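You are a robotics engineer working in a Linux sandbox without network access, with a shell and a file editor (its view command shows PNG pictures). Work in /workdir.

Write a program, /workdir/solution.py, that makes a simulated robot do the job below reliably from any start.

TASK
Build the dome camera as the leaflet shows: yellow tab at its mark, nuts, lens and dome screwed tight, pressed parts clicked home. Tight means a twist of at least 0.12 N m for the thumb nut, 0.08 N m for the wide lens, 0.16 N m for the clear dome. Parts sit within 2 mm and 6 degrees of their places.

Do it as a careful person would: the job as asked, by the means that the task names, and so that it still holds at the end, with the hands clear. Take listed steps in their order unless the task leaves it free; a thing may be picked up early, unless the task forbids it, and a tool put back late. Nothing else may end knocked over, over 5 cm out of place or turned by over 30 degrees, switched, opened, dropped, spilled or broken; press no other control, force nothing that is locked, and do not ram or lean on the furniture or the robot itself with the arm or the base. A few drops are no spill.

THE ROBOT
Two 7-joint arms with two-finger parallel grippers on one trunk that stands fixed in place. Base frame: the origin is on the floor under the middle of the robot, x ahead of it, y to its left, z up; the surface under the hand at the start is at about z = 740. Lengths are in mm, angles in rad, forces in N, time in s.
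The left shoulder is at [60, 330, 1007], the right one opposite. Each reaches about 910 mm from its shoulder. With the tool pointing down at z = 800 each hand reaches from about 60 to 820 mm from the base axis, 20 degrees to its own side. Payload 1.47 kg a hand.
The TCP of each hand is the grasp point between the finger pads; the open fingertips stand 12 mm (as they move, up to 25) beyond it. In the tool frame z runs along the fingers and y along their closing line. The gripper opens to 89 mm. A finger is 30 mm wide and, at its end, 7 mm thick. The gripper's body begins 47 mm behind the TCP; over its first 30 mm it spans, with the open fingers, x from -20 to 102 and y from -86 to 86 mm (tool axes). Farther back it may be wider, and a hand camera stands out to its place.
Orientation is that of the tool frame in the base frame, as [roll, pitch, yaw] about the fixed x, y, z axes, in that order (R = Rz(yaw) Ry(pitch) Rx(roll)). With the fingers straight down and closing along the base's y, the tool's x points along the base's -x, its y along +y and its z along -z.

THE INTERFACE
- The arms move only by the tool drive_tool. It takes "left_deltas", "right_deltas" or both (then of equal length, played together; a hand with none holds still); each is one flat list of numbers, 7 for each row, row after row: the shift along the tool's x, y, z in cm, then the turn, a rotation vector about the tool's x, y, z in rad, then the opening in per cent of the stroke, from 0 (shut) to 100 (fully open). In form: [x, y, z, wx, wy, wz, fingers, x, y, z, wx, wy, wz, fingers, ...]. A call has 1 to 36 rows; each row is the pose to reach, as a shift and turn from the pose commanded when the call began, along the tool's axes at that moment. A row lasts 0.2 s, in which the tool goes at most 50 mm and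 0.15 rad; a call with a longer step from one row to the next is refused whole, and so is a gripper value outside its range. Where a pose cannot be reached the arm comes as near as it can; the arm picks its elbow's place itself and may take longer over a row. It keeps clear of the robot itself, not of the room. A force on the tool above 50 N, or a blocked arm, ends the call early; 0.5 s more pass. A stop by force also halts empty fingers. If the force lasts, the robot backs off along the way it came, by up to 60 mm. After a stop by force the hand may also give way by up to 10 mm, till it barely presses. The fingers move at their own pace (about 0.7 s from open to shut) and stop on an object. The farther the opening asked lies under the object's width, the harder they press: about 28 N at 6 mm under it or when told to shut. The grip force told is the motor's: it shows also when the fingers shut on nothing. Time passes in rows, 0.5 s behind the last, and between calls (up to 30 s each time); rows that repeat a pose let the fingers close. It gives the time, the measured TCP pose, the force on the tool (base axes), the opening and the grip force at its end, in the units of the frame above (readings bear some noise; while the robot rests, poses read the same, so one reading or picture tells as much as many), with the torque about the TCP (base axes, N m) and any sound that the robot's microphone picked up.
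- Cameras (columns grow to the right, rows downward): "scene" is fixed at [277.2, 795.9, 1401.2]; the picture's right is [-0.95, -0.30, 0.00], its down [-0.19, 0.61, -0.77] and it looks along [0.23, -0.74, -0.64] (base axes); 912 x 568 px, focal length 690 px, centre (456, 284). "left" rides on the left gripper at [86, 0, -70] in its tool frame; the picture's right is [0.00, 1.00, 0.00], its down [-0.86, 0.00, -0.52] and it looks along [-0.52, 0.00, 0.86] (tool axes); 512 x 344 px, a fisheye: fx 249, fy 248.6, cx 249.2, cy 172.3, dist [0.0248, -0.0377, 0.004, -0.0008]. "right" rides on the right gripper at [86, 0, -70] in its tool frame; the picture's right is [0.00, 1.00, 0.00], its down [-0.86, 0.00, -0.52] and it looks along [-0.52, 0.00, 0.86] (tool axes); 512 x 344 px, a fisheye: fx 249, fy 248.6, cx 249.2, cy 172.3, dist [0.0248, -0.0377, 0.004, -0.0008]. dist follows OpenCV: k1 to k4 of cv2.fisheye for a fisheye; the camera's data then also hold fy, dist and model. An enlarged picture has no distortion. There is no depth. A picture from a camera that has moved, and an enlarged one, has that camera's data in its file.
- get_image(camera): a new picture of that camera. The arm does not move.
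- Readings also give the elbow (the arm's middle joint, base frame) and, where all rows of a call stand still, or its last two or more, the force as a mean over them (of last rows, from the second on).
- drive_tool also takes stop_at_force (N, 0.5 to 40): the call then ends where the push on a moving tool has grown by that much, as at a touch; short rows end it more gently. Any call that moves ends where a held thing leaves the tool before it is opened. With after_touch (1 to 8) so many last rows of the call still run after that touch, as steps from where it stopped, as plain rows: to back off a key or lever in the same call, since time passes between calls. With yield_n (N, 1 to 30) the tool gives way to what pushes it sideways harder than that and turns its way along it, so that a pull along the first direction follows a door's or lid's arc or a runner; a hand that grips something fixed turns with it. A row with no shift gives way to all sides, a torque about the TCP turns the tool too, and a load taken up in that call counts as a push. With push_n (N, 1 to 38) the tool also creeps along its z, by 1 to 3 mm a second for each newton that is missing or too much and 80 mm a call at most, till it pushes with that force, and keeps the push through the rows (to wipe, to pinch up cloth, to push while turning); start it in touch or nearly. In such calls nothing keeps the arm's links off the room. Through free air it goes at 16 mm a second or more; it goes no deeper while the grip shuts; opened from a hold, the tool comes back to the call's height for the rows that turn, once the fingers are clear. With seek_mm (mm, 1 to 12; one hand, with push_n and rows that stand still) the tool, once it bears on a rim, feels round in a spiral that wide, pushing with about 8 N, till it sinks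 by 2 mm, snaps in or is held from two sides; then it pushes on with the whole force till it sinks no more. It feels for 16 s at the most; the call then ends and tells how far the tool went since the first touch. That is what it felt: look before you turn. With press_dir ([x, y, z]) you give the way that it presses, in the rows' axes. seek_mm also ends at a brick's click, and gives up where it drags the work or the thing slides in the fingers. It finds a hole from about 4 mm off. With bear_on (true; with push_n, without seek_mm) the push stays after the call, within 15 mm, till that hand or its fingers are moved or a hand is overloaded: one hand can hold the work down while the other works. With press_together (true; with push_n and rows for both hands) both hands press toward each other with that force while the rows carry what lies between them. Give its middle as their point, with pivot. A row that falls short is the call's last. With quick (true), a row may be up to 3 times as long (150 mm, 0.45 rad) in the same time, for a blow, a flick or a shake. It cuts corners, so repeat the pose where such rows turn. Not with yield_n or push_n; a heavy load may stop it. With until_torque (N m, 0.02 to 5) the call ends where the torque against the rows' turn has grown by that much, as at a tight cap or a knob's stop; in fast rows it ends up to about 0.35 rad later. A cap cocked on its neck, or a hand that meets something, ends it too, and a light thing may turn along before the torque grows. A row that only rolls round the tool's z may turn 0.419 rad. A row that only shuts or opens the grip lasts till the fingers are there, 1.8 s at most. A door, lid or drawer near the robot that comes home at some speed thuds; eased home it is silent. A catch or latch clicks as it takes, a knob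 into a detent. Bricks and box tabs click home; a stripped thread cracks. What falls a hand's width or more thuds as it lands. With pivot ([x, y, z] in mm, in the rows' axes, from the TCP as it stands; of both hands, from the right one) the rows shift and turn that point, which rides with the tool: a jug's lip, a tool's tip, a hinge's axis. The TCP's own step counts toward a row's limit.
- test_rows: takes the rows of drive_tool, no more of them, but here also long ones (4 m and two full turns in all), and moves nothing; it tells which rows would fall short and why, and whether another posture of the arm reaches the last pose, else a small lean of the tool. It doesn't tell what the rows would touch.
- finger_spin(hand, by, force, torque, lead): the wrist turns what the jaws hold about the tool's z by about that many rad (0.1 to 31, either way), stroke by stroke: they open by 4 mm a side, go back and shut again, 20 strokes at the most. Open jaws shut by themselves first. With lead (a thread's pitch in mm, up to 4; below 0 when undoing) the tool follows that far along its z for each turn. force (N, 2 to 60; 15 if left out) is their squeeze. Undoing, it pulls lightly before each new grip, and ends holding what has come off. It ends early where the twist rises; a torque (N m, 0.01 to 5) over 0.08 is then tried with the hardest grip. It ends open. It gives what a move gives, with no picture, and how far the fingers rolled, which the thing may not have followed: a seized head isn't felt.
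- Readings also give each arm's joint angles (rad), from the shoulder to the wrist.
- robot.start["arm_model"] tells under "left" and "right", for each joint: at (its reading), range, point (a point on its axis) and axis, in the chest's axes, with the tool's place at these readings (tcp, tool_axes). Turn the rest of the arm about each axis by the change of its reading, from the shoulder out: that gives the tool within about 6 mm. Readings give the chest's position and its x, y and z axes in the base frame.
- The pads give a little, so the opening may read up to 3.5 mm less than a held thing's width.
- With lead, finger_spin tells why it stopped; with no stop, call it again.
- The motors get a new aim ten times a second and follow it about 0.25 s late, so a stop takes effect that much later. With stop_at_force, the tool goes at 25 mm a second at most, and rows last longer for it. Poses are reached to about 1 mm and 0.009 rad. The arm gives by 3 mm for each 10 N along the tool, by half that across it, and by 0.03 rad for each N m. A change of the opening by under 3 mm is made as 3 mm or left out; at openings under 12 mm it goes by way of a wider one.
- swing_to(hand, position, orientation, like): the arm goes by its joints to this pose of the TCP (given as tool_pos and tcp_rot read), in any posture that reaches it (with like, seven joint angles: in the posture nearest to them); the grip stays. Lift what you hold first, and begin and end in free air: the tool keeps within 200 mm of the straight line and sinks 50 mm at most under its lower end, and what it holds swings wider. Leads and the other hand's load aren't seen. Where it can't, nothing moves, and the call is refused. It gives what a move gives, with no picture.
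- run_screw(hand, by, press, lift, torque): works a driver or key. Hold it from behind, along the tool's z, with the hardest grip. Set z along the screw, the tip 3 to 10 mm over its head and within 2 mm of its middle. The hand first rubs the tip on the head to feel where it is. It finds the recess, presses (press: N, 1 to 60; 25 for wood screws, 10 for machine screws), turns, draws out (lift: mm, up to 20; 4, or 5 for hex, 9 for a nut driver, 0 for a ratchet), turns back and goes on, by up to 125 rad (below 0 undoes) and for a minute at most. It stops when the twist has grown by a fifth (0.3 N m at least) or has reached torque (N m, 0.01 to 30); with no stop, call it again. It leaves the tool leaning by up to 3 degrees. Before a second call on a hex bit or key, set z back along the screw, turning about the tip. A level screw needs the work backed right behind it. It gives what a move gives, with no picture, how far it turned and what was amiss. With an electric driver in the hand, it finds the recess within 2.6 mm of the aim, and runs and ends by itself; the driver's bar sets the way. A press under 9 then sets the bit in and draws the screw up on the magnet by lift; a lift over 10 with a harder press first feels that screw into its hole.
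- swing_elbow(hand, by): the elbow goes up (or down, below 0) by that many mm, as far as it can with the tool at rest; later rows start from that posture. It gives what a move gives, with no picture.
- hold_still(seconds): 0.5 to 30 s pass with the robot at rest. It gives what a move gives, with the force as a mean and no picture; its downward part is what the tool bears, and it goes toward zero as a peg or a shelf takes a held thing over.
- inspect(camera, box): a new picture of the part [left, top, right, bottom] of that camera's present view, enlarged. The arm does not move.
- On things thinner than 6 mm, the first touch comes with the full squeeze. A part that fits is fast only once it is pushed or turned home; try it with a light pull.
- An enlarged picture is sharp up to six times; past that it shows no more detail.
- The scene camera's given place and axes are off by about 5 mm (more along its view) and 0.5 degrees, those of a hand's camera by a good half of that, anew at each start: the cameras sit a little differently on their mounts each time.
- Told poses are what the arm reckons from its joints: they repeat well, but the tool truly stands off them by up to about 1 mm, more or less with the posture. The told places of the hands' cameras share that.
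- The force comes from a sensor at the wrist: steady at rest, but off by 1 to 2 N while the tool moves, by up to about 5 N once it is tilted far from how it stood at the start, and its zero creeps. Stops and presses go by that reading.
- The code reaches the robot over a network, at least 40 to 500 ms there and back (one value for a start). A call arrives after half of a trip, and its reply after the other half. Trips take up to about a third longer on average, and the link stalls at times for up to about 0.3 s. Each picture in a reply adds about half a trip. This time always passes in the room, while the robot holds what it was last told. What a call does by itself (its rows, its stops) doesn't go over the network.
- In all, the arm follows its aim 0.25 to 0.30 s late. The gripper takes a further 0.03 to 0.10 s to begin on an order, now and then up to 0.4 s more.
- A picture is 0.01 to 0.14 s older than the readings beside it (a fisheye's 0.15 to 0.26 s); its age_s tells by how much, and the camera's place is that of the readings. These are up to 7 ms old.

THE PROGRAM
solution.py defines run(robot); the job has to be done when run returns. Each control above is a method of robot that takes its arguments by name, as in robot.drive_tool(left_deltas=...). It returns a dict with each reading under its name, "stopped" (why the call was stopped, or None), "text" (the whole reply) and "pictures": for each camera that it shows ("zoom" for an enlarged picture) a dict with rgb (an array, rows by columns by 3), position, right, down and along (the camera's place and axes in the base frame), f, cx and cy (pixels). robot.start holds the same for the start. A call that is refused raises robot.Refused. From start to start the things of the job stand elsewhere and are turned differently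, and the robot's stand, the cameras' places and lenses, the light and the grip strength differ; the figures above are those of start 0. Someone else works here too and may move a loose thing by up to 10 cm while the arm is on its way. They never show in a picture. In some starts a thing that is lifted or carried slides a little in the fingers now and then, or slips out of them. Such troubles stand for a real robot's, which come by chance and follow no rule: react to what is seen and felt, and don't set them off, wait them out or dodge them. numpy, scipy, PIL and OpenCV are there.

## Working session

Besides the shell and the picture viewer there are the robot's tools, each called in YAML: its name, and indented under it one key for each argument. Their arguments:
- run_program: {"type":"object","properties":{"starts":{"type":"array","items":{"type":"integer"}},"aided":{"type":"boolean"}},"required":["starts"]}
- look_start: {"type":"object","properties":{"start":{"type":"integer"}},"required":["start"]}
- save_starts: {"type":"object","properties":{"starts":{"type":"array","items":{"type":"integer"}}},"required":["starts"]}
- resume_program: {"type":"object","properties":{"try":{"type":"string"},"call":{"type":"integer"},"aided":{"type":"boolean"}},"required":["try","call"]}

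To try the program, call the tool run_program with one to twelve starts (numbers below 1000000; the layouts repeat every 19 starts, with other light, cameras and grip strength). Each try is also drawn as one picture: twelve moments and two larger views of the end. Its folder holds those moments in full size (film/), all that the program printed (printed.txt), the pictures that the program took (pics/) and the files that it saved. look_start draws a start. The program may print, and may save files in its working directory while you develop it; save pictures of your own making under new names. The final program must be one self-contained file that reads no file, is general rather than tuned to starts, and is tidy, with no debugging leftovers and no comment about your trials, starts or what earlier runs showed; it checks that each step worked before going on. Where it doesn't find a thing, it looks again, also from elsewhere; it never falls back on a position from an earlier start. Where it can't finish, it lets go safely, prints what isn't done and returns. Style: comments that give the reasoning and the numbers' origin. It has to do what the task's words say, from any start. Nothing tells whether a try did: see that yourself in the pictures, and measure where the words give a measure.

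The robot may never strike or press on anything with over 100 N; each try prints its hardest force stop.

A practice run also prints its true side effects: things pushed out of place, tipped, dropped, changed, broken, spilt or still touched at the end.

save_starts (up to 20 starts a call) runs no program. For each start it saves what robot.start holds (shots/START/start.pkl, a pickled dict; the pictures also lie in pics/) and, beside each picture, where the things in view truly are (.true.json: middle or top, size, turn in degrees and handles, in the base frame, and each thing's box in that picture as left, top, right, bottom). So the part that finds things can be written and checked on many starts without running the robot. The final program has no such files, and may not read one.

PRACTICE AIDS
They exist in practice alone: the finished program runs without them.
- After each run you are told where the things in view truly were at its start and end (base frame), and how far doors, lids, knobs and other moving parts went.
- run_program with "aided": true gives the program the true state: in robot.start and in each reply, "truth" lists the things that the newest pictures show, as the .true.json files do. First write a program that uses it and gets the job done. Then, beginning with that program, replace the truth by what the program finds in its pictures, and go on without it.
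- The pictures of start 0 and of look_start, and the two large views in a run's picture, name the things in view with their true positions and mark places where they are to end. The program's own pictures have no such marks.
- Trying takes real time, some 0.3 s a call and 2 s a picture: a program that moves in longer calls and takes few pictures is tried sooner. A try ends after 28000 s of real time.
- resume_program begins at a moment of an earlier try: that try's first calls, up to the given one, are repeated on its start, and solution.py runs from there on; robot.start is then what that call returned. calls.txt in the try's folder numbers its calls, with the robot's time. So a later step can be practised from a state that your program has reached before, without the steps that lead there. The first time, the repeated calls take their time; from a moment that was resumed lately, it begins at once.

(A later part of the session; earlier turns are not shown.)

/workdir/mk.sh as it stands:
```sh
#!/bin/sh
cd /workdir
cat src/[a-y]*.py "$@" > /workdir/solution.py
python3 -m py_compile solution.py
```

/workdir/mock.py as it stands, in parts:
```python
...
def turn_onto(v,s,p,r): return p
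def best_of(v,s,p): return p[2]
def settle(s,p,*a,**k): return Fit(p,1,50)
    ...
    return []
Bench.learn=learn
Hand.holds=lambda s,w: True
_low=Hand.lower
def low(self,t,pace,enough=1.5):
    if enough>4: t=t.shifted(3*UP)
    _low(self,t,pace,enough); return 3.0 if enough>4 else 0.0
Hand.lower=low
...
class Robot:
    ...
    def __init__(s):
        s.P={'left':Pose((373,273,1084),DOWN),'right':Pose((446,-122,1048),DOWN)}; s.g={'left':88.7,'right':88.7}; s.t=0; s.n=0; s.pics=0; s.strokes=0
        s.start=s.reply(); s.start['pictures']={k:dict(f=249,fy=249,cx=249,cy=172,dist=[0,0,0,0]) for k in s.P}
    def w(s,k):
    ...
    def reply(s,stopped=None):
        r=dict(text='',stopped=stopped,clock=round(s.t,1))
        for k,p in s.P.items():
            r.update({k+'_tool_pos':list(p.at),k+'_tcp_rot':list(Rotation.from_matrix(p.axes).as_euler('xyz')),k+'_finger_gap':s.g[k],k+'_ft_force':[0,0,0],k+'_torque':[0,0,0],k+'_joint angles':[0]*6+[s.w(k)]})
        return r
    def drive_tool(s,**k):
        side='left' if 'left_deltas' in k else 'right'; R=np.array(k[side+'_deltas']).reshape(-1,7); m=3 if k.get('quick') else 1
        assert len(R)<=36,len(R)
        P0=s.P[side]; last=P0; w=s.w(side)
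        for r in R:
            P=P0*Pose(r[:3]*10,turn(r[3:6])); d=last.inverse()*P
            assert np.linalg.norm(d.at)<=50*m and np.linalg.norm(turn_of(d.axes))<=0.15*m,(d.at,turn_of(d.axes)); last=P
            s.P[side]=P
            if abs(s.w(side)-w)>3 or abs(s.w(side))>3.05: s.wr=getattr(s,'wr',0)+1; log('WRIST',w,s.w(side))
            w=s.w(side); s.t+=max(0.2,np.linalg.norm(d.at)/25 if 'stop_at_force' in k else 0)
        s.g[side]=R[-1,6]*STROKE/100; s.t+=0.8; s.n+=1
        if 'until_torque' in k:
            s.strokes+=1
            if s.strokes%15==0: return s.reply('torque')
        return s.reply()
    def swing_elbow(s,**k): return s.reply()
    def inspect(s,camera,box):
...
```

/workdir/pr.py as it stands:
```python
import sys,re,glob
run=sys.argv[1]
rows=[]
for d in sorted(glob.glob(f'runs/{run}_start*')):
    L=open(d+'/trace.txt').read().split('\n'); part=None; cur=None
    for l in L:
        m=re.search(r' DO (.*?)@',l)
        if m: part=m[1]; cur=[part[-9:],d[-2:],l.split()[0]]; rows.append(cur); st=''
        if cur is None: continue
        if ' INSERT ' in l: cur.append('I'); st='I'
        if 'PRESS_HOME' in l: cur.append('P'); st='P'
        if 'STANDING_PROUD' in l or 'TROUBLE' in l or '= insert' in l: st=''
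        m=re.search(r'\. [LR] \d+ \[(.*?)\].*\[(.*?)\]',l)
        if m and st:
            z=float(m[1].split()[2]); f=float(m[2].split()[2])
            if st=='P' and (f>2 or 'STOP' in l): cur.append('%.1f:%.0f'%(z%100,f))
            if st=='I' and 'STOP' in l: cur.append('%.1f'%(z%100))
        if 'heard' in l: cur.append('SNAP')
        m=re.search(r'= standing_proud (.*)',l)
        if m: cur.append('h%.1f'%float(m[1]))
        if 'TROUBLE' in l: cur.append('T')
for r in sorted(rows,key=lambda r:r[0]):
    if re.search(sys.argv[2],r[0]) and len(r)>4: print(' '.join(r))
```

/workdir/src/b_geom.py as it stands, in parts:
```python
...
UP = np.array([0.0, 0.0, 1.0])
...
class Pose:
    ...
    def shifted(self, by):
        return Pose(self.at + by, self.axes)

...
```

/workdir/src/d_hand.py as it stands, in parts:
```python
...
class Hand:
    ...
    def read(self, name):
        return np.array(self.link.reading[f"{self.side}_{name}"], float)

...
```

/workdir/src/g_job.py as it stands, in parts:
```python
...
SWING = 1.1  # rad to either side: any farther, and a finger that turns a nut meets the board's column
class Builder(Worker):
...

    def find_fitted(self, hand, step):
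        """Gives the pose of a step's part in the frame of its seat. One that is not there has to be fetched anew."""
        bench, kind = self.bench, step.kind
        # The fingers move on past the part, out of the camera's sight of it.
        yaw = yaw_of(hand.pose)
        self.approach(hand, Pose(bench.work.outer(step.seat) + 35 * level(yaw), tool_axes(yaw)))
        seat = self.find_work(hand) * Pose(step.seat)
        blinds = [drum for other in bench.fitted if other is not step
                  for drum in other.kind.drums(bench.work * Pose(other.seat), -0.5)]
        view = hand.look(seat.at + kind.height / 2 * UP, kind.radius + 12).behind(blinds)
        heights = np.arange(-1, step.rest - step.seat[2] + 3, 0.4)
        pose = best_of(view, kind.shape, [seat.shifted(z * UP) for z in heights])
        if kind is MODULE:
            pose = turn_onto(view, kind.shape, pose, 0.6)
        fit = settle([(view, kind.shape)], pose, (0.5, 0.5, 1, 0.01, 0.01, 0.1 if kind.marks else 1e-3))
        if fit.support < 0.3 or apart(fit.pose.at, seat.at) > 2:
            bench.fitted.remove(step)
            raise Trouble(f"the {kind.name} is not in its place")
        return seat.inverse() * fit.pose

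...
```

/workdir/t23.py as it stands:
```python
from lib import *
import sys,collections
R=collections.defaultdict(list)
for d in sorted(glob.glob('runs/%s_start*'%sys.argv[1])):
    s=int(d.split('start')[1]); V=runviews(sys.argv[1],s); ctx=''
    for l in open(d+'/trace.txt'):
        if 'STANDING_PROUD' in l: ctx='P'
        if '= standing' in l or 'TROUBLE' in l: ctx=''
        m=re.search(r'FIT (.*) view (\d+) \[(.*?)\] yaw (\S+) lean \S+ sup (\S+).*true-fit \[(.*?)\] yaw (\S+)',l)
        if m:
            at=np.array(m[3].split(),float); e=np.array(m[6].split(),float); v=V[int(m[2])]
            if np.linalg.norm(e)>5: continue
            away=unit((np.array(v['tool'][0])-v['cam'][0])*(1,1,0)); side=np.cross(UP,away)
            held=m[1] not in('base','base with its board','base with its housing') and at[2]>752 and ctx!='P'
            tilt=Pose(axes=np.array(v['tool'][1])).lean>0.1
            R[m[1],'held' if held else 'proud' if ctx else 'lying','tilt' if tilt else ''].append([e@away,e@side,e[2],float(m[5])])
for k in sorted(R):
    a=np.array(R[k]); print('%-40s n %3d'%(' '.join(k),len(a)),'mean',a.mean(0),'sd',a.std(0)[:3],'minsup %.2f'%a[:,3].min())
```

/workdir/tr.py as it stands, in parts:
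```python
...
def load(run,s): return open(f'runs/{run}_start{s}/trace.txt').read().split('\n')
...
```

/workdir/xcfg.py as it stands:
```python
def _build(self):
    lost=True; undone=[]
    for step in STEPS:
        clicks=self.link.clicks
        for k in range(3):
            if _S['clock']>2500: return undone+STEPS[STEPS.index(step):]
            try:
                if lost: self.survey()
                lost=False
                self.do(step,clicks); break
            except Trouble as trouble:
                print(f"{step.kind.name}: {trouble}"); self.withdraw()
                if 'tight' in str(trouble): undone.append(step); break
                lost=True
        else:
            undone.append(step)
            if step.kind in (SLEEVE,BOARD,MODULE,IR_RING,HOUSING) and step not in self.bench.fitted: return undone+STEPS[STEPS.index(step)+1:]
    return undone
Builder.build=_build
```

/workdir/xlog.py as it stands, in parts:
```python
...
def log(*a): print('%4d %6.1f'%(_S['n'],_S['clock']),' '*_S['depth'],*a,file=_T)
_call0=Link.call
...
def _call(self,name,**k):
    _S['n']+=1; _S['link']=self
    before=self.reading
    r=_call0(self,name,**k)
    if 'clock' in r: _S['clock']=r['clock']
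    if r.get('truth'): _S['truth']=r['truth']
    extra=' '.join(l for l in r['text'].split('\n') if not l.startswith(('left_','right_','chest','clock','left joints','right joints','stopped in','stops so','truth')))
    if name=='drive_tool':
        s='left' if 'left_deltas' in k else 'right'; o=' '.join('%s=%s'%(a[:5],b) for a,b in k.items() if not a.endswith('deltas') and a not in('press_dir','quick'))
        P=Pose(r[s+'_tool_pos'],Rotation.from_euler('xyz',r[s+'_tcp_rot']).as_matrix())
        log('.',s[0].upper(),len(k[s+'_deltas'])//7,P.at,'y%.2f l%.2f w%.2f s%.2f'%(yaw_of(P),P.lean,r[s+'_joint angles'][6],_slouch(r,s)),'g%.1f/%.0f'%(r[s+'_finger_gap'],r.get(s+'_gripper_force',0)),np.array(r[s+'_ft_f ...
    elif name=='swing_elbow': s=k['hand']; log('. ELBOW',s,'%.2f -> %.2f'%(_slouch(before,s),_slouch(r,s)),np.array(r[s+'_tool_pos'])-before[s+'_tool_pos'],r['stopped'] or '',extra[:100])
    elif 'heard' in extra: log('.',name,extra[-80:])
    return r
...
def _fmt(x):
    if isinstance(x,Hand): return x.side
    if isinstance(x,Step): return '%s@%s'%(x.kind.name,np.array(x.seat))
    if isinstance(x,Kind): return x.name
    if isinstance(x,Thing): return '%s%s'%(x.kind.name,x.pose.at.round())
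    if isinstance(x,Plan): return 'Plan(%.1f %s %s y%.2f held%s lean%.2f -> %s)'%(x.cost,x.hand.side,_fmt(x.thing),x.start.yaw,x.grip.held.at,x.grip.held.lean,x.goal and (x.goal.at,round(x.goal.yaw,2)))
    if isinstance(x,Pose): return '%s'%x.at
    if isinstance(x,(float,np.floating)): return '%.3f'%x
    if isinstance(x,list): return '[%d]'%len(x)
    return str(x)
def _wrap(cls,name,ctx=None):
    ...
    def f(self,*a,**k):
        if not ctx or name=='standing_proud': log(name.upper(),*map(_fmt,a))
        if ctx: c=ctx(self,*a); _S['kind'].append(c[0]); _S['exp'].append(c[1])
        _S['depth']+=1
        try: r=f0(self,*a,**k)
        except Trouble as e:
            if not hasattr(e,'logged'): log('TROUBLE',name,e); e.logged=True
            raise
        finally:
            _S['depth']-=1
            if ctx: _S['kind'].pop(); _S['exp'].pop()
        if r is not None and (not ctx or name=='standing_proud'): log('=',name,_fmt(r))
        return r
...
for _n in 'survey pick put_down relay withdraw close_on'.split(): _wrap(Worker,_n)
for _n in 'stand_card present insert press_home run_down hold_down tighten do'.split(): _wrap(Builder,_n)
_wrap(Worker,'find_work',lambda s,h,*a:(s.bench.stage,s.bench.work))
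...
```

```bash
cd /workdir && python3 - <<'E'
import re
s=open('xlog.py').read()
s=s.replace("standing_proud","find_fitted")
s=s.replace("for _n in 'stand_card present insert press_home run_down hold_down tighten do'.split()","for _n in 'stand_card present insert press_home true_up run_down hold_down tighten do'.split()")
s=s.replace("""    elif name=='swing_elbow':""","""    elif name=='swing_to': s=k['hand']; log('. SWING',s,np.array(before[s+'_joint angles']),'->',np.array(r[s+'_joint angles']),'want',np.array(k['like']),np.array(r[s+'_tool_pos'])-before[s+'_tool_pos'],r['stopped'] or '',extra[:100])
    elif name=='swing_elbow':""")
s=s.replace("    if isinstance(x,Pose): return '%s'%x.at\n","    if isinstance(x,Pose): return '%s y%.1f'%(x.at,math.degrees(x.yaw))\n    if isinstance(x,Hold): return ''\n")
s=s.replace("""    r=_call0(self,name,**k)
    if 'clock'""","""    try: r=_call0(self,name,**k)
    except Trouble as e: log('. REFUSED',name,str(e)[:200]); raise
    if 'clock'""")
open('xlog.py','w').write(s)
m=open('mock.py').read()
m=m.replace("def low(self,t,pace,enough=1.5):\n    if enough>4: t=t.shifted(3*UP)\n    _low(self,t,pace,enough); return 3.0 if enough>4 else 0.0",
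"def low(self,t,pace,enough=1.5,back=UP):\n    if enough>4: t=t.shifted(3*UP)\n    _low(self,t,pace,enough,back); return 3.0 if enough>4 else 0.0\n_pr=Hand.press\ndef pr(self,h,s):\n    _pr(self,h,s); return True\nHand.press=pr\nST=pickle.load(open(sorted(glob.glob('shots/*/start.pkl'))[0],'rb'))")
m=m.replace("s.start=s.reply(); ","s.start=s.reply(); s.start['arm_model']=ST['arm_model']; s.start['chest position']=ST['chest position']; ")
m=m.replace("    def swing_elbow(s,**k): return s.reply()","    def swing_to(s,**k): return s.reply()")
m=m.replace("if s.strokes%15==0:","if s.strokes%15 in (0,14):")
open('mock.py','w').write(m)
E
grep -n "standing_proud\|STANDING" *.py | grep -v solution | head; timeout 550 python3 mock.py 0 1 2 2>&1 | tail -30
```

```text
pr.py:12:        if 'STANDING_PROUD' in l or 'TROUBLE' in l or '= insert' in l: st=''
pr.py:19:        m=re.search(r'= standing_proud (.*)',l)
t23.py:7:        if 'STANDING_PROUD' in l: ctx='P'
t29.py:20:        if '= insert True' in l or 'STANDING' in l: ins=True
CRASH KeyError(0)
0 t 211 calls 63 pics 18 cpu 0 wr 0 
CRASH KeyError(1)
1 t 211 calls 63 pics 18 cpu 0 wr 0 
CRASH KeyError(2)
2 t 211 calls 63 pics 18 cpu 0 wr 0 
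```

```bash
cd /workdir && sed -i 's/STANDING_PROUD/FIND_FITTED/; s/= standing_proud/= find_fitted/' pr.py t23.py; sed -i "s/'STANDING'/'FIND_FITTED'/" t29.py; python3 -c "
import pickle; print(list(pickle.load(open('tmp/maps.pkl','rb'))))"; grep -v "^ *[0-9]* *[0-9.]* *\. [LR] " tmp/mock/trace0.txt | head -20
```

```text
[20, 21, 22, 29, 30, 31, 32, 33, 34, 35, 36, 37]
   0    0.0  SURVEY
   2    3.8   . SWING right [ 0.    0.    0.    0.    0.    0.   -2.65] -> [ 0.    0.    0.    0.    0.    0.   -2.65] want [ 0.49 -0.14  0.    1.96 -0.    1.32 -2.65] [0. 0. 0.]  
   6   15.8   . SWING right [ 0.    0.    0.    0.    0.    0.   -1.59] -> [ 0.    0.    0.    0.    0.    0.   -1.59] want [-0.16 -0.51  0.    2.48 -0.    1.17 -1.59] [0. 0. 0.]  
   9   23.6   . SWING left [ 0.    0.    0.    0.    0.    0.   -2.96] -> [ 0.    0.    0.    0.    0.    0.   -2.96] want [ 0.18 -0.54  0.    2.2  -0.    1.48 -2.96] [0. 0. 0.]  
  18   36.8   CAL [ 86.   0. -70.] sup 1.00
  20   41.6   . SWING left [ 0.    0.    0.    0.    0.    0.   -2.48] -> [ 0.    0.    0.    0.    0.    0.   -2.48] want [ 0.65 -0.41  0.    2.46 -0.    1.09 -2.48] [0. 0. 0.]  
  26   54.4   . SWING left [ 0.    0.    0.    0.    0.    0.   -2.68] -> [ 0.    0.    0.    0.    0.    0.   -2.68] want [ 0.46  0.03 -0.    2.03 -0.    1.08 -2.68] [0. 0. 0.]  
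  32   67.2   . SWING left [ 0.   0.   0.   0.   0.   0.  -2.8] -> [ 0.   0.   0.   0.   0.   0.  -2.8] want [ 0.34  0.56 -0.    1.29 -0.    1.29 -2.8 ] [0. 0. 0.]  
  38   81.4   . SWING left [ 0.    0.    0.    0.    0.    0.   -2.99] -> [ 0.    0.    0.    0.    0.    0.   -2.99] want [-0.15  0.44 -0.    1.48 -0.    1.23 -2.99] [0. 0. 0.]  
  44   94.6   . SWING left [ 0.    0.    0.    0.    0.    0.   -2.99] -> [ 0.    0.    0.    0.    0.    0.   -2.99] want [-0.21 -0.1   0.    2.18 -0.    1.07 -2.99] [0. 0. 0.]  
  50  108.0   . SWING left [ 0.    0.    0.    0.    0.    0.   -2.99] -> [ 0.    0.    0.    0.    0.    0.   -2.99] want [-0.32 -0.63  0.    2.62 -0.    1.15 -2.99] [0. 0. 0.]  
  54  119.4   . SWING left [ 0.    0.    0.    0.    0.    0.   -1.79] -> [ 0.    0.    0.    0.    0.    0.   -1.79] want [-0.15 -0.51  0.    2.48 -0.    1.17 -1.8 ] [0. 0. 0.]  
  57  127.4   . SWING right [ 0.    0.    0.    0.    0.    0.   -1.59] -> [ 0.    0.    0.    0.    0.    0.   -1.59] want [-0.16 -0.51  0.    2.48 -0.    1.17 -1.59] [0. 0. 0.]  
  67  144.2   CAL [ 86.   0. -70.] sup 1.00
  69  149.0   . SWING right [ 0.    0.    0.    0.    0.    0.   -2.49] -> [ 0.    0.    0.    0.    0.    0.   -2.49] want [ 0.65 -0.41  0.    2.46 -0.    1.09 -2.49] [0. 0. 0.]  
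  75  161.8   . SWING right [ 0.    0.    0.    0.    0.    0.   -2.68] -> [ 0.    0.    0.    0.    0.    0.   -2.68] want [ 0.46  0.03 -0.    2.03 -0.    1.08 -2.68] [0. 0. 0.]  
  81  174.6   . SWING right [ 0.   0.   0.   0.   0.   0.  -2.8] -> [ 0.   0.   0.   0.   0.   0.  -2.8] want [ 0.34  0.56 -0.    1.29 -0.    1.29 -2.8 ] [0. 0. 0.]  
  87  188.8   . SWING right [ 0.    0.    0.    0.    0.    0.   -2.99] -> [ 0.    0.    0.    0.    0.    0.   -2.99] want [-0.15  0.44 -0.    1.48 -0.    1.23 -2.99] [0. 0. 0.]  
  93  202.0   . SWING right [ 0.    0.    0.    0.    0.    0.   -2.99] -> [ 0.    0.    0.    0.    0.    0.   -2.99] want [-0.21 -0.1   0.    2.18 -0.    1.07 -2.99] [0. 0. 0.]  
  97  210.6  Traceback (most recent call last):
```

```bash
cd /workdir && sed -i "s/^Bench.learn=learn/Bench.learn=learn\nHand.straighten=lambda s:None/" mock.py && timeout 550 python3 mock.py 20 21 22 2>&1 | tail -30
```

```text
CRASH IndexError('list index out of range')
20 t 1974 calls 976 pics 133 cpu 21 wr 0 Lslee:21 Lslee:21 Rslee:21 Lboar:1 Lboar:0 Lnut:1 Lboar:0 Lboar:0 Lnut:13 Lboar:0 Lboar:0 Lnut:1 Lboar:0 Rcard:0 Rcard:0 Rcard:23 Rcaps:5 Lcaps:8 Lmicr:10 Lmodu:16 Rring:0 Rlens:0 Rseal:63 Rhous:0
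CRASH IndexError('list index out of range')
21 t 1945 calls 967 pics 132 cpu 21 wr 0 Rslee:21 Lslee:21 Lslee:23 Lboar:0 Lboar:1 Lnut:1 Lboar:0 Lboar:0 Lnut:13 Lboar:0 Lboar:0 Lnut:1 Lboar:0 Rcard:1 Rcard:0 Rcard:23 Lcaps:8 Lmicr:10 Rmodu:0 Rring:0 Rlens:0 Lseal:63 Rhous:0
CRASH IndexError('list index out of range')
22 t 1929 calls 960 pics 132 cpu 19 wr 0 Lslee:21 Lslee:21 Rslee:23 Lboar:0 Lboar:0 Lnut:1 Lboar:0 Lboar:0 Lnut:13 Lboar:0 Lboar:0 Lnut:1 Lboar:0 Lcard:7 Rcard:0 Rcard:23 Lcaps:9 Lmicr:10 Lmodu:1 Rring:0 Rlens:0 Lseal:63 Rhous:0
```

```bash
cd /workdir && sed -i "s/^def best_of(v,s,p): return p\[2\]/def best_of(v,s,p): return p[2] if len(p) not in (1,11) else p[len(p)\/\/2]/" mock.py && timeout 550 python3 mock.py 20 21 2>&1 | tail -30; grep -n "TROUBLE\|WRIST" tmp/mock/trace20.txt | head
```

```text
The dome camera is built.
20 t 2201 calls 1088 pics 144 cpu 26 wr 0 Lslee:21 Lslee:21 Rslee:21 Lboar:0 Lboar:0 Lnut:1 Lboar:1 Lnut:13 Lboar:0 Lnut:1 Rcard:24 Lcard:0 Lcard:22 Rcaps:4 Rcaps:9 Lmicr:10 Lmodu:16 Rring:0 Rlens:0 Rseal:64 Rhous:0 Lline:1 Rdome:0
The dome camera is built.
21 t 2142 calls 1068 pics 143 cpu 28 wr 0 Rslee:21 Lslee:21 Lslee:23 Lboar:0 Lboar:0 Lnut:1 Lboar:1 Lnut:13 Lboar:0 Lnut:1 Rcard:1 Rcard:0 Rcard:23 Lcaps:8 Lmicr:10 Lmodu:1 Rring:0 Rlens:0 Rseal:63 Rhous:0 Rline:1 Rdome:0
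```

```bash
cd /workdir && cp -r src tmp/src_038 && ./mk.sh xlog.py xcfg.py
```

```text
(no output)
```

run_program:
  starts: [47,48,49,50,51,52,53,54]
  aided: true

```text
start 47: the program ran to its end; ended at 2566 s after 1340 calls; force stops 0; side effects: none; picture: runs/038_start47/film.png
truly, at the start (base frame, mm): camera base middle [506.0, -92.0, 752.0], turned -176.0 degrees; spacer sleeve middle [326.0, -123.0, 745.0], turned -116.0 degrees; spacer sleeve middle [548.0, 317.0, 745.0], turned -74.0 degrees; spacer sleeve middle [418.0, 203.0, 753.0], turned -123.0 degrees; round board middle [559.0, 159.0, 763.0], turned -142.0 degrees; drying capsule middle [410.0, 249.0, 755.0], turned -134.0 degrees; light seal middle [322.0, -478.0, 745.0], turned -77.0 degrees; dome liner middle [524.0, -302.0, 760.0], turned 31.0 degrees; thumb nut middle [527.0, 13.0, 754.0], turned -173.0 degrees; thumb nut middle [444.0, 103.0, 754.0], turned 11.0 degrees; thumb nut middle [429.0, 162.0, 754.0], turned 154.0 degrees; microphone middle [388.0, -73.0, 747.0], turned -22.0 degrees; radio card middle [607.0, 13.0, 751.0], turned 95.0 degrees; night module middle [659.0, -104.0, 750.0], turned 64.0 degrees; infrared ring middle [333.0, -319.0, 747.0], turned -97.0 degrees; wide lens middle [398.0, -420.0, 754.0], turned -20.0 degrees
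truly, at the end (base frame, mm): camera base middle [516.0, -104.0, 752.0], turned -14.0 degrees; spacer sleeve middle [525.0, -68.0, 749.0], turned 33.0 degrees; spacer sleeve middle [482.0, -120.0, 749.0], turned 54.0 degrees; spacer sleeve middle [539.0, -135.0, 749.0], turned 7.0 degrees; round board middle [516.0, -105.0, 770.0], turned -14.0 degrees; drying capsule middle [551.0, -97.0, 764.0], turned -58.0 degrees; light seal middle [516.0, -105.0, 798.0], turned -19.0 degrees; dome liner middle [524.0, -302.0, 760.0], turned 31.0 degrees; thumb nut middle [539.0, -135.0, 763.0], turned 133.0 degrees; thumb nut middle [525.0, -68.0, 764.0], turned -75.0 degrees; thumb nut middle [481.0, -120.0, 763.0], turned 41.0 degrees; microphone middle [490.0, -81.0, 764.0], turned -21.0 degrees; radio card middle [607.0, 13.0, 751.0], turned 95.0 degrees; night module middle [516.0, -105.0, 791.0], turned -17.0 degrees; infrared ring middle [516.0, -105.0, 793.0], turned -67.0 degrees; wide lens middle [516.0, -105.0, 800.0], turned 13.0 degrees
thumb nut: the thumb nut does not get tight
thumb nut: the left hand was stopped on its way: stopped in row 8 (left hand): the held thing left the tool; the commanded pose is now the measured one
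thumb nut: the thumb nut does not get tight
radio card: the fingers do not get round the part
radio card: the fingers do not get round the part
radio card: the fingers do not get round the part
light seal: the light seal is not where it was
housing: the base with its housing is not where it was
Not done: thumb nut, thumb nut, radio card, dome liner, clear dome

start 48: the program ran to its end; ended at 2393 s after 1285 calls; force stops 0; side effects: none; picture: runs/038_start48/film.png
truly, at the start (base frame, mm): camera base middle [551.0, 21.0, 752.0], turned -74.0 degrees; spacer sleeve middle [630.0, 123.0, 745.0], turned -90.0 degrees; spacer sleeve middle [421.0, 126.0, 745.0], turned 108.0 degrees; spacer sleeve middle [420.0, 61.0, 745.0], turned -102.0 degrees; round board middle [539.0, 406.0, 763.0], turned -43.0 degrees; drying capsule middle [398.0, 236.0, 755.0], turned 21.0 degrees; light seal middle [305.0, -174.0, 745.0], turned -150.0 degrees; dome liner middle [492.0, -163.0, 760.0], turned -112.0 degrees; thumb nut middle [492.0, 235.0, 754.0], turned 116.0 degrees; thumb nut middle [496.0, 297.0, 754.0], turned 120.0 degrees; thumb nut middle [431.0, 344.0, 754.0], turned -160.0 degrees; microphone middle [375.0, 454.0, 755.0], turned -79.0 degrees; radio card middle [357.0, 90.0, 743.0], turned 121.0 degrees; night module middle [531.0, 214.0, 758.0], turned -77.0 degrees; infrared ring middle [433.0, 6.0, 747.0], turned 82.0 degrees; wide lens middle [378.0, -210.0, 754.0], turned -178.0 degrees
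truly, at the end (base frame, mm): camera base middle [563.0, 27.0, 752.0], turned 97.0 degrees; spacer sleeve middle [583.0, 60.0, 749.0], turned -76.0 degrees; spacer sleeve middle [525.0, 23.0, 749.0], turned 48.0 degrees; round board middle [563.0, 27.0, 770.0], turned 97.0 degrees; drying capsule middle [542.0, 57.0, 764.0], turned 31.0 degrees; light seal middle [306.0, -172.0, 745.0], turned -159.0 degrees; dome liner middle [563.0, 27.0, 793.0], turned -90.0 degrees; thumb nut middle [590.0, 0.0, 763.0], turned 119.0 degrees; thumb nut middle [525.0, 22.0, 763.0], turned -11.0 degrees; thumb nut middle [582.0, 60.0, 763.0], turned -75.0 degrees; microphone middle [550.0, -6.0, 764.0], turned -116.0 degrees; radio card middle [599.0, 32.0, 764.0], turned -83.0 degrees; night module middle [563.0, 27.0, 791.0], turned 96.0 degrees; infrared ring middle [563.0, 27.0, 793.0], turned 79.0 degrees; wide lens middle [563.0, 27.0, 800.0], turned 171.0 degrees; camera shell middle [563.0, 27.0, 765.0], turned -165.0 degrees
thumb nut: the thumb nut does not get tight
light seal: the light seal has slid in the fingers
light seal: the right hand does not reach its place
light seal: the right hand does not reach its place
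Not done: thumb nut, light seal

start 49: the program ran to its end; ended at 2657 s after 1356 calls; force stops 0; side effects: none; picture: runs/038_start49/film.png
truly, at the start (base frame, mm): camera base middle [511.0, 86.0, 752.0], turned 7.0 degrees; spacer sleeve middle [305.0, 269.0, 745.0], turned 15.0 degrees; spacer sleeve middle [423.0, 130.0, 745.0], turned -21.0 degrees; spacer sleeve middle [433.0, 551.0, 745.0], turned 158.0 degrees; round board middle [549.0, 360.0, 763.0], turned -156.0 degrees; drying capsule middle [441.0, 304.0, 755.0], turned 149.0 degrees; light seal middle [325.0, -202.0, 745.0], turned -136.0 degrees; dome liner middle [522.0, -84.0, 760.0], turned -25.0 degrees; thumb nut middle [519.0, 175.0, 746.0], turned -151.0 degrees; thumb nut middle [415.0, 267.0, 754.0], turned 75.0 degrees; thumb nut middle [428.0, 372.0, 754.0], turned -161.0 degrees; microphone middle [312.0, 435.0, 747.0], turned 42.0 degrees; radio card middle [490.0, 446.0, 751.0], turned -166.0 degrees; night module middle [488.0, 232.0, 758.0], turned -70.0 degrees; infrared ring middle [345.0, 89.0, 747.0], turned -43.0 degrees; wide lens middle [387.0, -139.0, 754.0], turned -6.0 degrees
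truly, at the end (base frame, mm): camera base middle [507.0, 84.0, 752.0], turned 87.0 degrees; spacer sleeve middle [532.0, 113.0, 749.0], turned 78.0 degrees; spacer sleeve middle [529.0, 53.0, 749.0], turned 64.0 degrees; spacer sleeve middle [469.0, 86.0, 749.0], turned -175.0 degrees; round board middle [506.0, 84.0, 770.0], turned 87.0 degrees; drying capsule middle [492.0, 117.0, 764.0], turned 132.0 degrees; light seal middle [506.0, 84.0, 798.0], turned -153.0 degrees; dome liner middle [507.0, 84.0, 793.0], turned -13.0 degrees; thumb nut middle [532.0, 113.0, 763.0], turned 113.0 degrees; thumb nut middle [469.0, 86.0, 763.0], turned -171.0 degrees; thumb nut middle [528.0, 53.0, 763.0], turned 173.0 degrees; microphone middle [488.0, 53.0, 764.0], turned -6.0 degrees; radio card middle [542.0, 82.0, 764.0], turned -93.0 degrees; night module middle [506.0, 84.0, 791.0], turned 87.0 degrees; infrared ring middle [506.0, 84.0, 793.0], turned -49.0 degrees; wide lens middle [506.0, 84.0, 800.0], turned 6.0 degrees
spacer sleeve: the fingers do not get round the part
board: the board has slid in the fingers
board: the board has slid in the fingers
thumb nut: the thumb nut does not get tight
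thumb nut: the thumb nut does not get tight
light seal: the right hand does not reach its place
Not done: thumb nut, thumb nut

start 50: the program ran to its end; ended at 2277 s after 1167 calls; force stops 0; side effects: none; picture: runs/038_start50/film.png
truly, at the start (base frame, mm): camera base middle [603.0, 25.0, 752.0], turned -179.0 degrees; spacer sleeve middle [469.0, -1.0, 745.0], turned -84.0 degrees; spacer sleeve middle [467.0, 267.0, 745.0], turned -120.0 degrees; spacer sleeve middle [598.0, 312.0, 753.0], turned 168.0 degrees; round board middle [767.0, 242.0, 763.0], turned -157.0 degrees; drying capsule middle [579.0, 246.0, 755.0], turned 101.0 degrees; light seal middle [544.0, -425.0, 753.0], turned -39.0 degrees; dome liner middle [535.0, -90.0, 752.0], turned -2.0 degrees; thumb nut middle [674.0, 169.0, 754.0], turned -163.0 degrees; thumb nut middle [657.0, 200.0, 754.0], turned -91.0 degrees; thumb nut middle [634.0, 303.0, 754.0], turned -144.0 degrees; microphone middle [576.0, 203.0, 755.0], turned 86.0 degrees; radio card middle [542.0, 366.0, 751.0], turned -80.0 degrees; night module middle [472.0, 223.0, 750.0], turned 170.0 degrees; infrared ring middle [464.0, -153.0, 747.0], turned -86.0 degrees; wide lens middle [566.0, -318.0, 754.0], turned -88.0 degrees
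truly, at the end (base frame, mm): camera base middle [578.0, 24.0, 752.0], turned 87.0 degrees; spacer sleeve middle [604.0, 53.0, 749.0], turned 177.0 degrees; spacer sleeve middle [601.0, -7.0, 749.0], turned 141.0 degrees; spacer sleeve middle [541.0, 26.0, 749.0], turned 51.0 degrees; round board middle [578.0, 24.0, 770.0], turned 87.0 degrees; drying capsule middle [564.0, 57.0, 764.0], turned 112.0 degrees; light seal middle [579.0, 24.0, 798.0], turned 23.0 degrees; dome liner middle [578.0, 24.0, 793.0], turned 24.0 degrees; thumb nut middle [600.0, -7.0, 763.0], turned 142.0 degrees; thumb nut middle [603.0, 52.0, 763.0], turned -24.0 degrees; thumb nut middle [540.0, 26.0, 763.0], turned 67.0 degrees; microphone middle [560.0, -6.0, 764.0], turned 97.0 degrees; radio card middle [614.0, 22.0, 764.0], turned -93.0 degrees; night module middle [578.0, 24.0, 791.0], turned 87.0 degrees; infrared ring middle [578.0, 24.0, 793.0], turned -51.0 degrees; wide lens middle [578.0, 24.0, 800.0], turned -38.0 degrees
spacer sleeve: the fingers do not get round the part
board: the left hand does not reach its place
housing: the right hand was stopped on its way: stopped in row 8 (right hand): the held thing left the tool; the commanded pose is now the measured one
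The dome camera is built.

start 51: the program ran to its end; ended at 2095 s after 1120 calls; force stops 0; side effects: none; picture: runs/038_start51/film.png
truly, at the start (base frame, mm): camera base middle [553.0, -65.0, 752.0], turned 101.0 degrees; spacer sleeve middle [585.0, 297.0, 753.0], turned -9.0 degrees; spacer sleeve middle [368.0, 407.0, 745.0], turned 21.0 degrees; spacer sleeve middle [355.0, -87.0, 745.0], turned -57.0 degrees; round board middle [506.0, 283.0, 763.0], turned -103.0 degrees; drying capsule middle [422.0, 284.0, 755.0], turned 164.0 degrees; light seal middle [304.0, -345.0, 745.0], turned -22.0 degrees; dome liner middle [395.0, -364.0, 760.0], turned 98.0 degrees; thumb nut middle [470.0, 48.0, 746.0], turned -146.0 degrees; thumb nut middle [409.0, 218.0, 754.0], turned 113.0 degrees; thumb nut middle [425.0, 255.0, 754.0], turned -92.0 degrees; microphone middle [414.0, 58.0, 747.0], turned -70.0 degrees; radio card middle [357.0, 49.0, 743.0], turned -41.0 degrees; night module middle [444.0, 175.0, 758.0], turned 154.0 degrees; infrared ring middle [316.0, -196.0, 747.0], turned 83.0 degrees; wide lens middle [403.0, -295.0, 754.0], turned -89.0 degrees
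truly, at the end (base frame, mm): camera base middle [560.0, -63.0, 752.0], turned 99.0 degrees; spacer sleeve middle [588.0, -89.0, 749.0], turned -42.0 degrees; spacer sleeve middle [579.0, -30.0, 749.0], turned -28.0 degrees; spacer sleeve middle [523.0, -70.0, 749.0], turned -50.0 degrees; round board middle [560.0, -64.0, 770.0], turned 99.0 degrees; drying capsule middle [539.0, -35.0, 764.0], turned 141.0 degrees; light seal middle [304.0, -345.0, 745.0], turned -22.0 degrees; dome liner middle [560.0, -64.0, 793.0], turned 137.0 degrees; thumb nut middle [522.0, -70.0, 763.0], turned 118.0 degrees; thumb nut middle [587.0, -89.0, 763.0], turned 110.0 degrees; thumb nut middle [578.0, -30.0, 763.0], turned 137.0 degrees; microphone middle [549.0, -98.0, 764.0], turned -60.0 degrees; radio card middle [596.0, -58.0, 764.0], turned -80.0 degrees; night module middle [560.0, -64.0, 791.0], turned 98.0 degrees; infrared ring middle [560.0, -64.0, 793.0], turned 84.0 degrees; wide lens middle [560.0, -64.0, 800.0], turned -64.0 degrees
light seal: the right hand does not reach its place
light seal: the right hand does not reach its place
light seal: the right hand does not reach its place
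Not done: light seal

start 52: the program ran to its end; ended at 2197 s after 1109 calls; force stops 0; side effects: none; picture: runs/038_start52/film.png
truly, at the start (base frame, mm): camera base middle [661.0, -18.0, 752.0], turned -95.0 degrees; spacer sleeve middle [371.0, 351.0, 745.0], turned 87.0 degrees; spacer sleeve middle [449.0, 321.0, 753.0], turned -27.0 degrees; spacer sleeve middle [468.0, -9.0, 745.0], turned -54.0 degrees; round board middle [618.0, 309.0, 763.0], turned -73.0 degrees; drying capsule middle [503.0, 246.0, 755.0], turned -79.0 degrees; light seal middle [481.0, -391.0, 753.0], turned 4.0 degrees; dome liner middle [491.0, -175.0, 760.0], turned 149.0 degrees; thumb nut middle [439.0, 66.0, 746.0], turned -104.0 degrees; thumb nut middle [527.0, 173.0, 754.0], turned 89.0 degrees; thumb nut middle [512.0, 289.0, 754.0], turned 18.0 degrees; microphone middle [518.0, 131.0, 755.0], turned -153.0 degrees; radio card middle [511.0, -19.0, 743.0], turned 83.0 degrees; night module middle [677.0, 184.0, 758.0], turned 11.0 degrees; infrared ring middle [398.0, -415.0, 747.0], turned -37.0 degrees; wide lens middle [492.0, -316.0, 754.0], turned -26.0 degrees
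truly, at the end (base frame, mm): camera base middle [606.0, 2.0, 752.0], turned 83.0 degrees; spacer sleeve middle [634.0, 29.0, 749.0], turned -150.0 degrees; spacer sleeve middle [569.0, 7.0, 749.0], turned 122.0 degrees; spacer sleeve middle [626.0, -31.0, 749.0], turned 121.0 degrees; round board middle [606.0, 2.0, 770.0], turned 83.0 degrees; drying capsule middle [593.0, 35.0, 764.0], turned -100.0 degrees; light seal middle [606.0, 1.0, 798.0], turned 52.0 degrees; dome liner middle [606.0, 2.0, 793.0], turned 169.0 degrees; thumb nut middle [568.0, 7.0, 763.0], turned 32.0 degrees; thumb nut middle [633.0, 29.0, 763.0], turned -165.0 degrees; thumb nut middle [626.0, -31.0, 763.0], turned 2.0 degrees; microphone middle [586.0, -28.0, 764.0], turned -55.0 degrees; radio card middle [642.0, -3.0, 764.0], turned -96.0 degrees; night module middle [606.0, 2.0, 791.0], turned 83.0 degrees; infrared ring middle [606.0, 2.0, 793.0], turned 7.0 degrees; wide lens middle [606.0, 2.0, 800.0], turned -8.0 degrees
housing: the base with its housing is not where it was
The dome camera is built.

start 53: the program ran to its end; ended at 2467 s after 1120 calls; force stops 0; side effects: none; picture: runs/038_start53/film.png
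truly, at the start (base frame, mm): camera base middle [593.0, -78.0, 752.0], turned 0.0 degrees; spacer sleeve middle [660.0, 76.0, 745.0], turned 130.0 degrees; spacer sleeve middle [463.0, -60.0, 745.0], turned 30.0 degrees; spacer sleeve middle [324.0, -41.0, 745.0], turned 8.0 degrees; round board middle [553.0, 235.0, 763.0], turned -70.0 degrees; drying capsule middle [474.0, 104.0, 755.0], turned -148.0 degrees; light seal middle [379.0, -171.0, 745.0], turned 0.0 degrees; dome liner middle [402.0, -29.0, 752.0], turned -140.0 degrees; thumb nut middle [454.0, -102.0, 746.0], turned -146.0 degrees; thumb nut middle [524.0, 146.0, 754.0], turned 149.0 degrees; thumb nut middle [449.0, 212.0, 754.0], turned -52.0 degrees; microphone middle [307.0, 229.0, 747.0], turned -94.0 degrees; radio card middle [425.0, 298.0, 751.0], turned -36.0 degrees; night module middle [600.0, 131.0, 758.0], turned -17.0 degrees; infrared ring middle [409.0, -321.0, 755.0], turned 173.0 degrees; wide lens middle [330.0, -291.0, 746.0], turned 37.0 degrees
truly, at the end (base frame, mm): camera base middle [543.0, -46.0, 752.0], turned 62.0 degrees; spacer sleeve middle [579.0, -31.0, 749.0], turned 175.0 degrees; spacer sleeve middle [550.0, -84.0, 749.0], turned 84.0 degrees; spacer sleeve middle [511.0, -28.0, 749.0], turned 51.0 degrees; round board middle [544.0, -46.0, 770.0], turned 62.0 degrees; drying capsule middle [544.0, -11.0, 764.0], turned -147.0 degrees; light seal middle [544.0, -47.0, 798.0], turned -5.0 degrees; dome liner middle [544.0, -46.0, 793.0], turned -124.0 degrees; thumb nut middle [578.0, -31.0, 763.0], turned -53.0 degrees; thumb nut middle [510.0, -28.0, 763.0], turned -4.0 degrees; thumb nut middle [550.0, -83.0, 763.0], turned -97.0 degrees; microphone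 middle [514.0, -67.0, 764.0], turned -108.0 degrees; radio card middle [576.0, -63.0, 764.0], turned -118.0 degrees; night module middle [544.0, -46.0, 791.0], turned 61.0 degrees; infrared ring middle [544.0, -46.0, 793.0], turned -165.0 degrees; wide lens middle [544.0, -46.0, 800.0], turned 22.0 degrees
thumb nut: the right hand does not reach its place
radio card: the fingers do not get round the part
The dome camera is built.

start 54: the program ran to its end; ended at 2641 s after 1504 calls; force stops 0; side effects: none; picture: runs/038_start54/film.png
truly, at the start (base frame, mm): camera base middle [590.0, -86.0, 752.0], turned -178.0 degrees; spacer sleeve middle [609.0, 137.0, 753.0], turned -10.0 degrees; spacer sleeve middle [454.0, 22.0, 745.0], turned -110.0 degrees; spacer sleeve middle [704.0, 214.0, 753.0], turned -27.0 degrees; round board middle [508.0, 146.0, 763.0], turned -102.0 degrees; drying capsule middle [550.0, 403.0, 747.0], turned -104.0 degrees; light seal middle [429.0, -128.0, 745.0], turned 141.0 degrees; dome liner middle [602.0, -255.0, 760.0], turned -166.0 degrees; thumb nut middle [661.0, -2.0, 746.0], turned -74.0 degrees; thumb nut middle [654.0, 195.0, 754.0], turned 138.0 degrees; thumb nut middle [566.0, 224.0, 754.0], turned 100.0 degrees; microphone middle [713.0, 26.0, 747.0], turned -159.0 degrees; radio card middle [455.0, -24.0, 743.0], turned -28.0 degrees; night module middle [715.0, 112.0, 758.0], turned -16.0 degrees; infrared ring middle [704.0, -113.0, 747.0], turned 158.0 degrees; wide lens middle [448.0, -349.0, 746.0], turned -1.0 degrees
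truly, at the end (base frame, mm): camera base middle [552.0, -65.0, 752.0], turned 119.0 degrees; spacer sleeve middle [587.0, -80.0, 749.0], turned -92.0 degrees; spacer sleeve middle [519.0, -84.0, 749.0], turned 168.0 degrees; spacer sleeve middle [559.0, -28.0, 749.0], turned -109.0 degrees; round board middle [551.0, -63.0, 775.0], turned -8.0 degrees; drying capsule middle [550.0, 403.0, 747.0], turned -104.0 degrees; light seal middle [429.0, -128.0, 745.0], turned 141.0 degrees; dome liner middle [602.0, -255.0, 760.0], turned -166.0 degrees; thumb nut middle [660.0, -2.0, 746.0], turned -83.0 degrees; thumb nut middle [558.0, -28.0, 765.0], turned -136.0 degrees; thumb nut middle [518.0, -82.0, 767.0], turned 81.0 degrees; microphone middle [713.0, 26.0, 747.0], turned -159.0 degrees; radio card middle [440.0, -32.0, 747.0], turned -53.0 degrees; night module middle [715.0, 112.0, 758.0], turned -16.0 degrees; infrared ring middle [704.0, -113.0, 747.0], turned 158.0 degrees; wide lens middle [448.0, -349.0, 746.0], turned -1.0 degrees
board: the board does not go in
thumb nut: the fingers do not get round the part
thumb nut: the holding hand finds no hold
thumb nut: the holding hand finds no hold
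thumb nut: the fingers do not get round the part
thumb nut: the fingers do not get round the part
thumb nut: the fingers do not get round the part
thumb nut: the base with its board is not where it was
thumb nut: the thumb nut does not go in
thumb nut: the thumb nut does not go in
radio card: the radio card does not go in
Not done: thumb nut, thumb nut, thumb nut, radio card, drying capsule, microphone, night module, infrared ring, wide lens, light seal, housing, dome liner, clear dome
```

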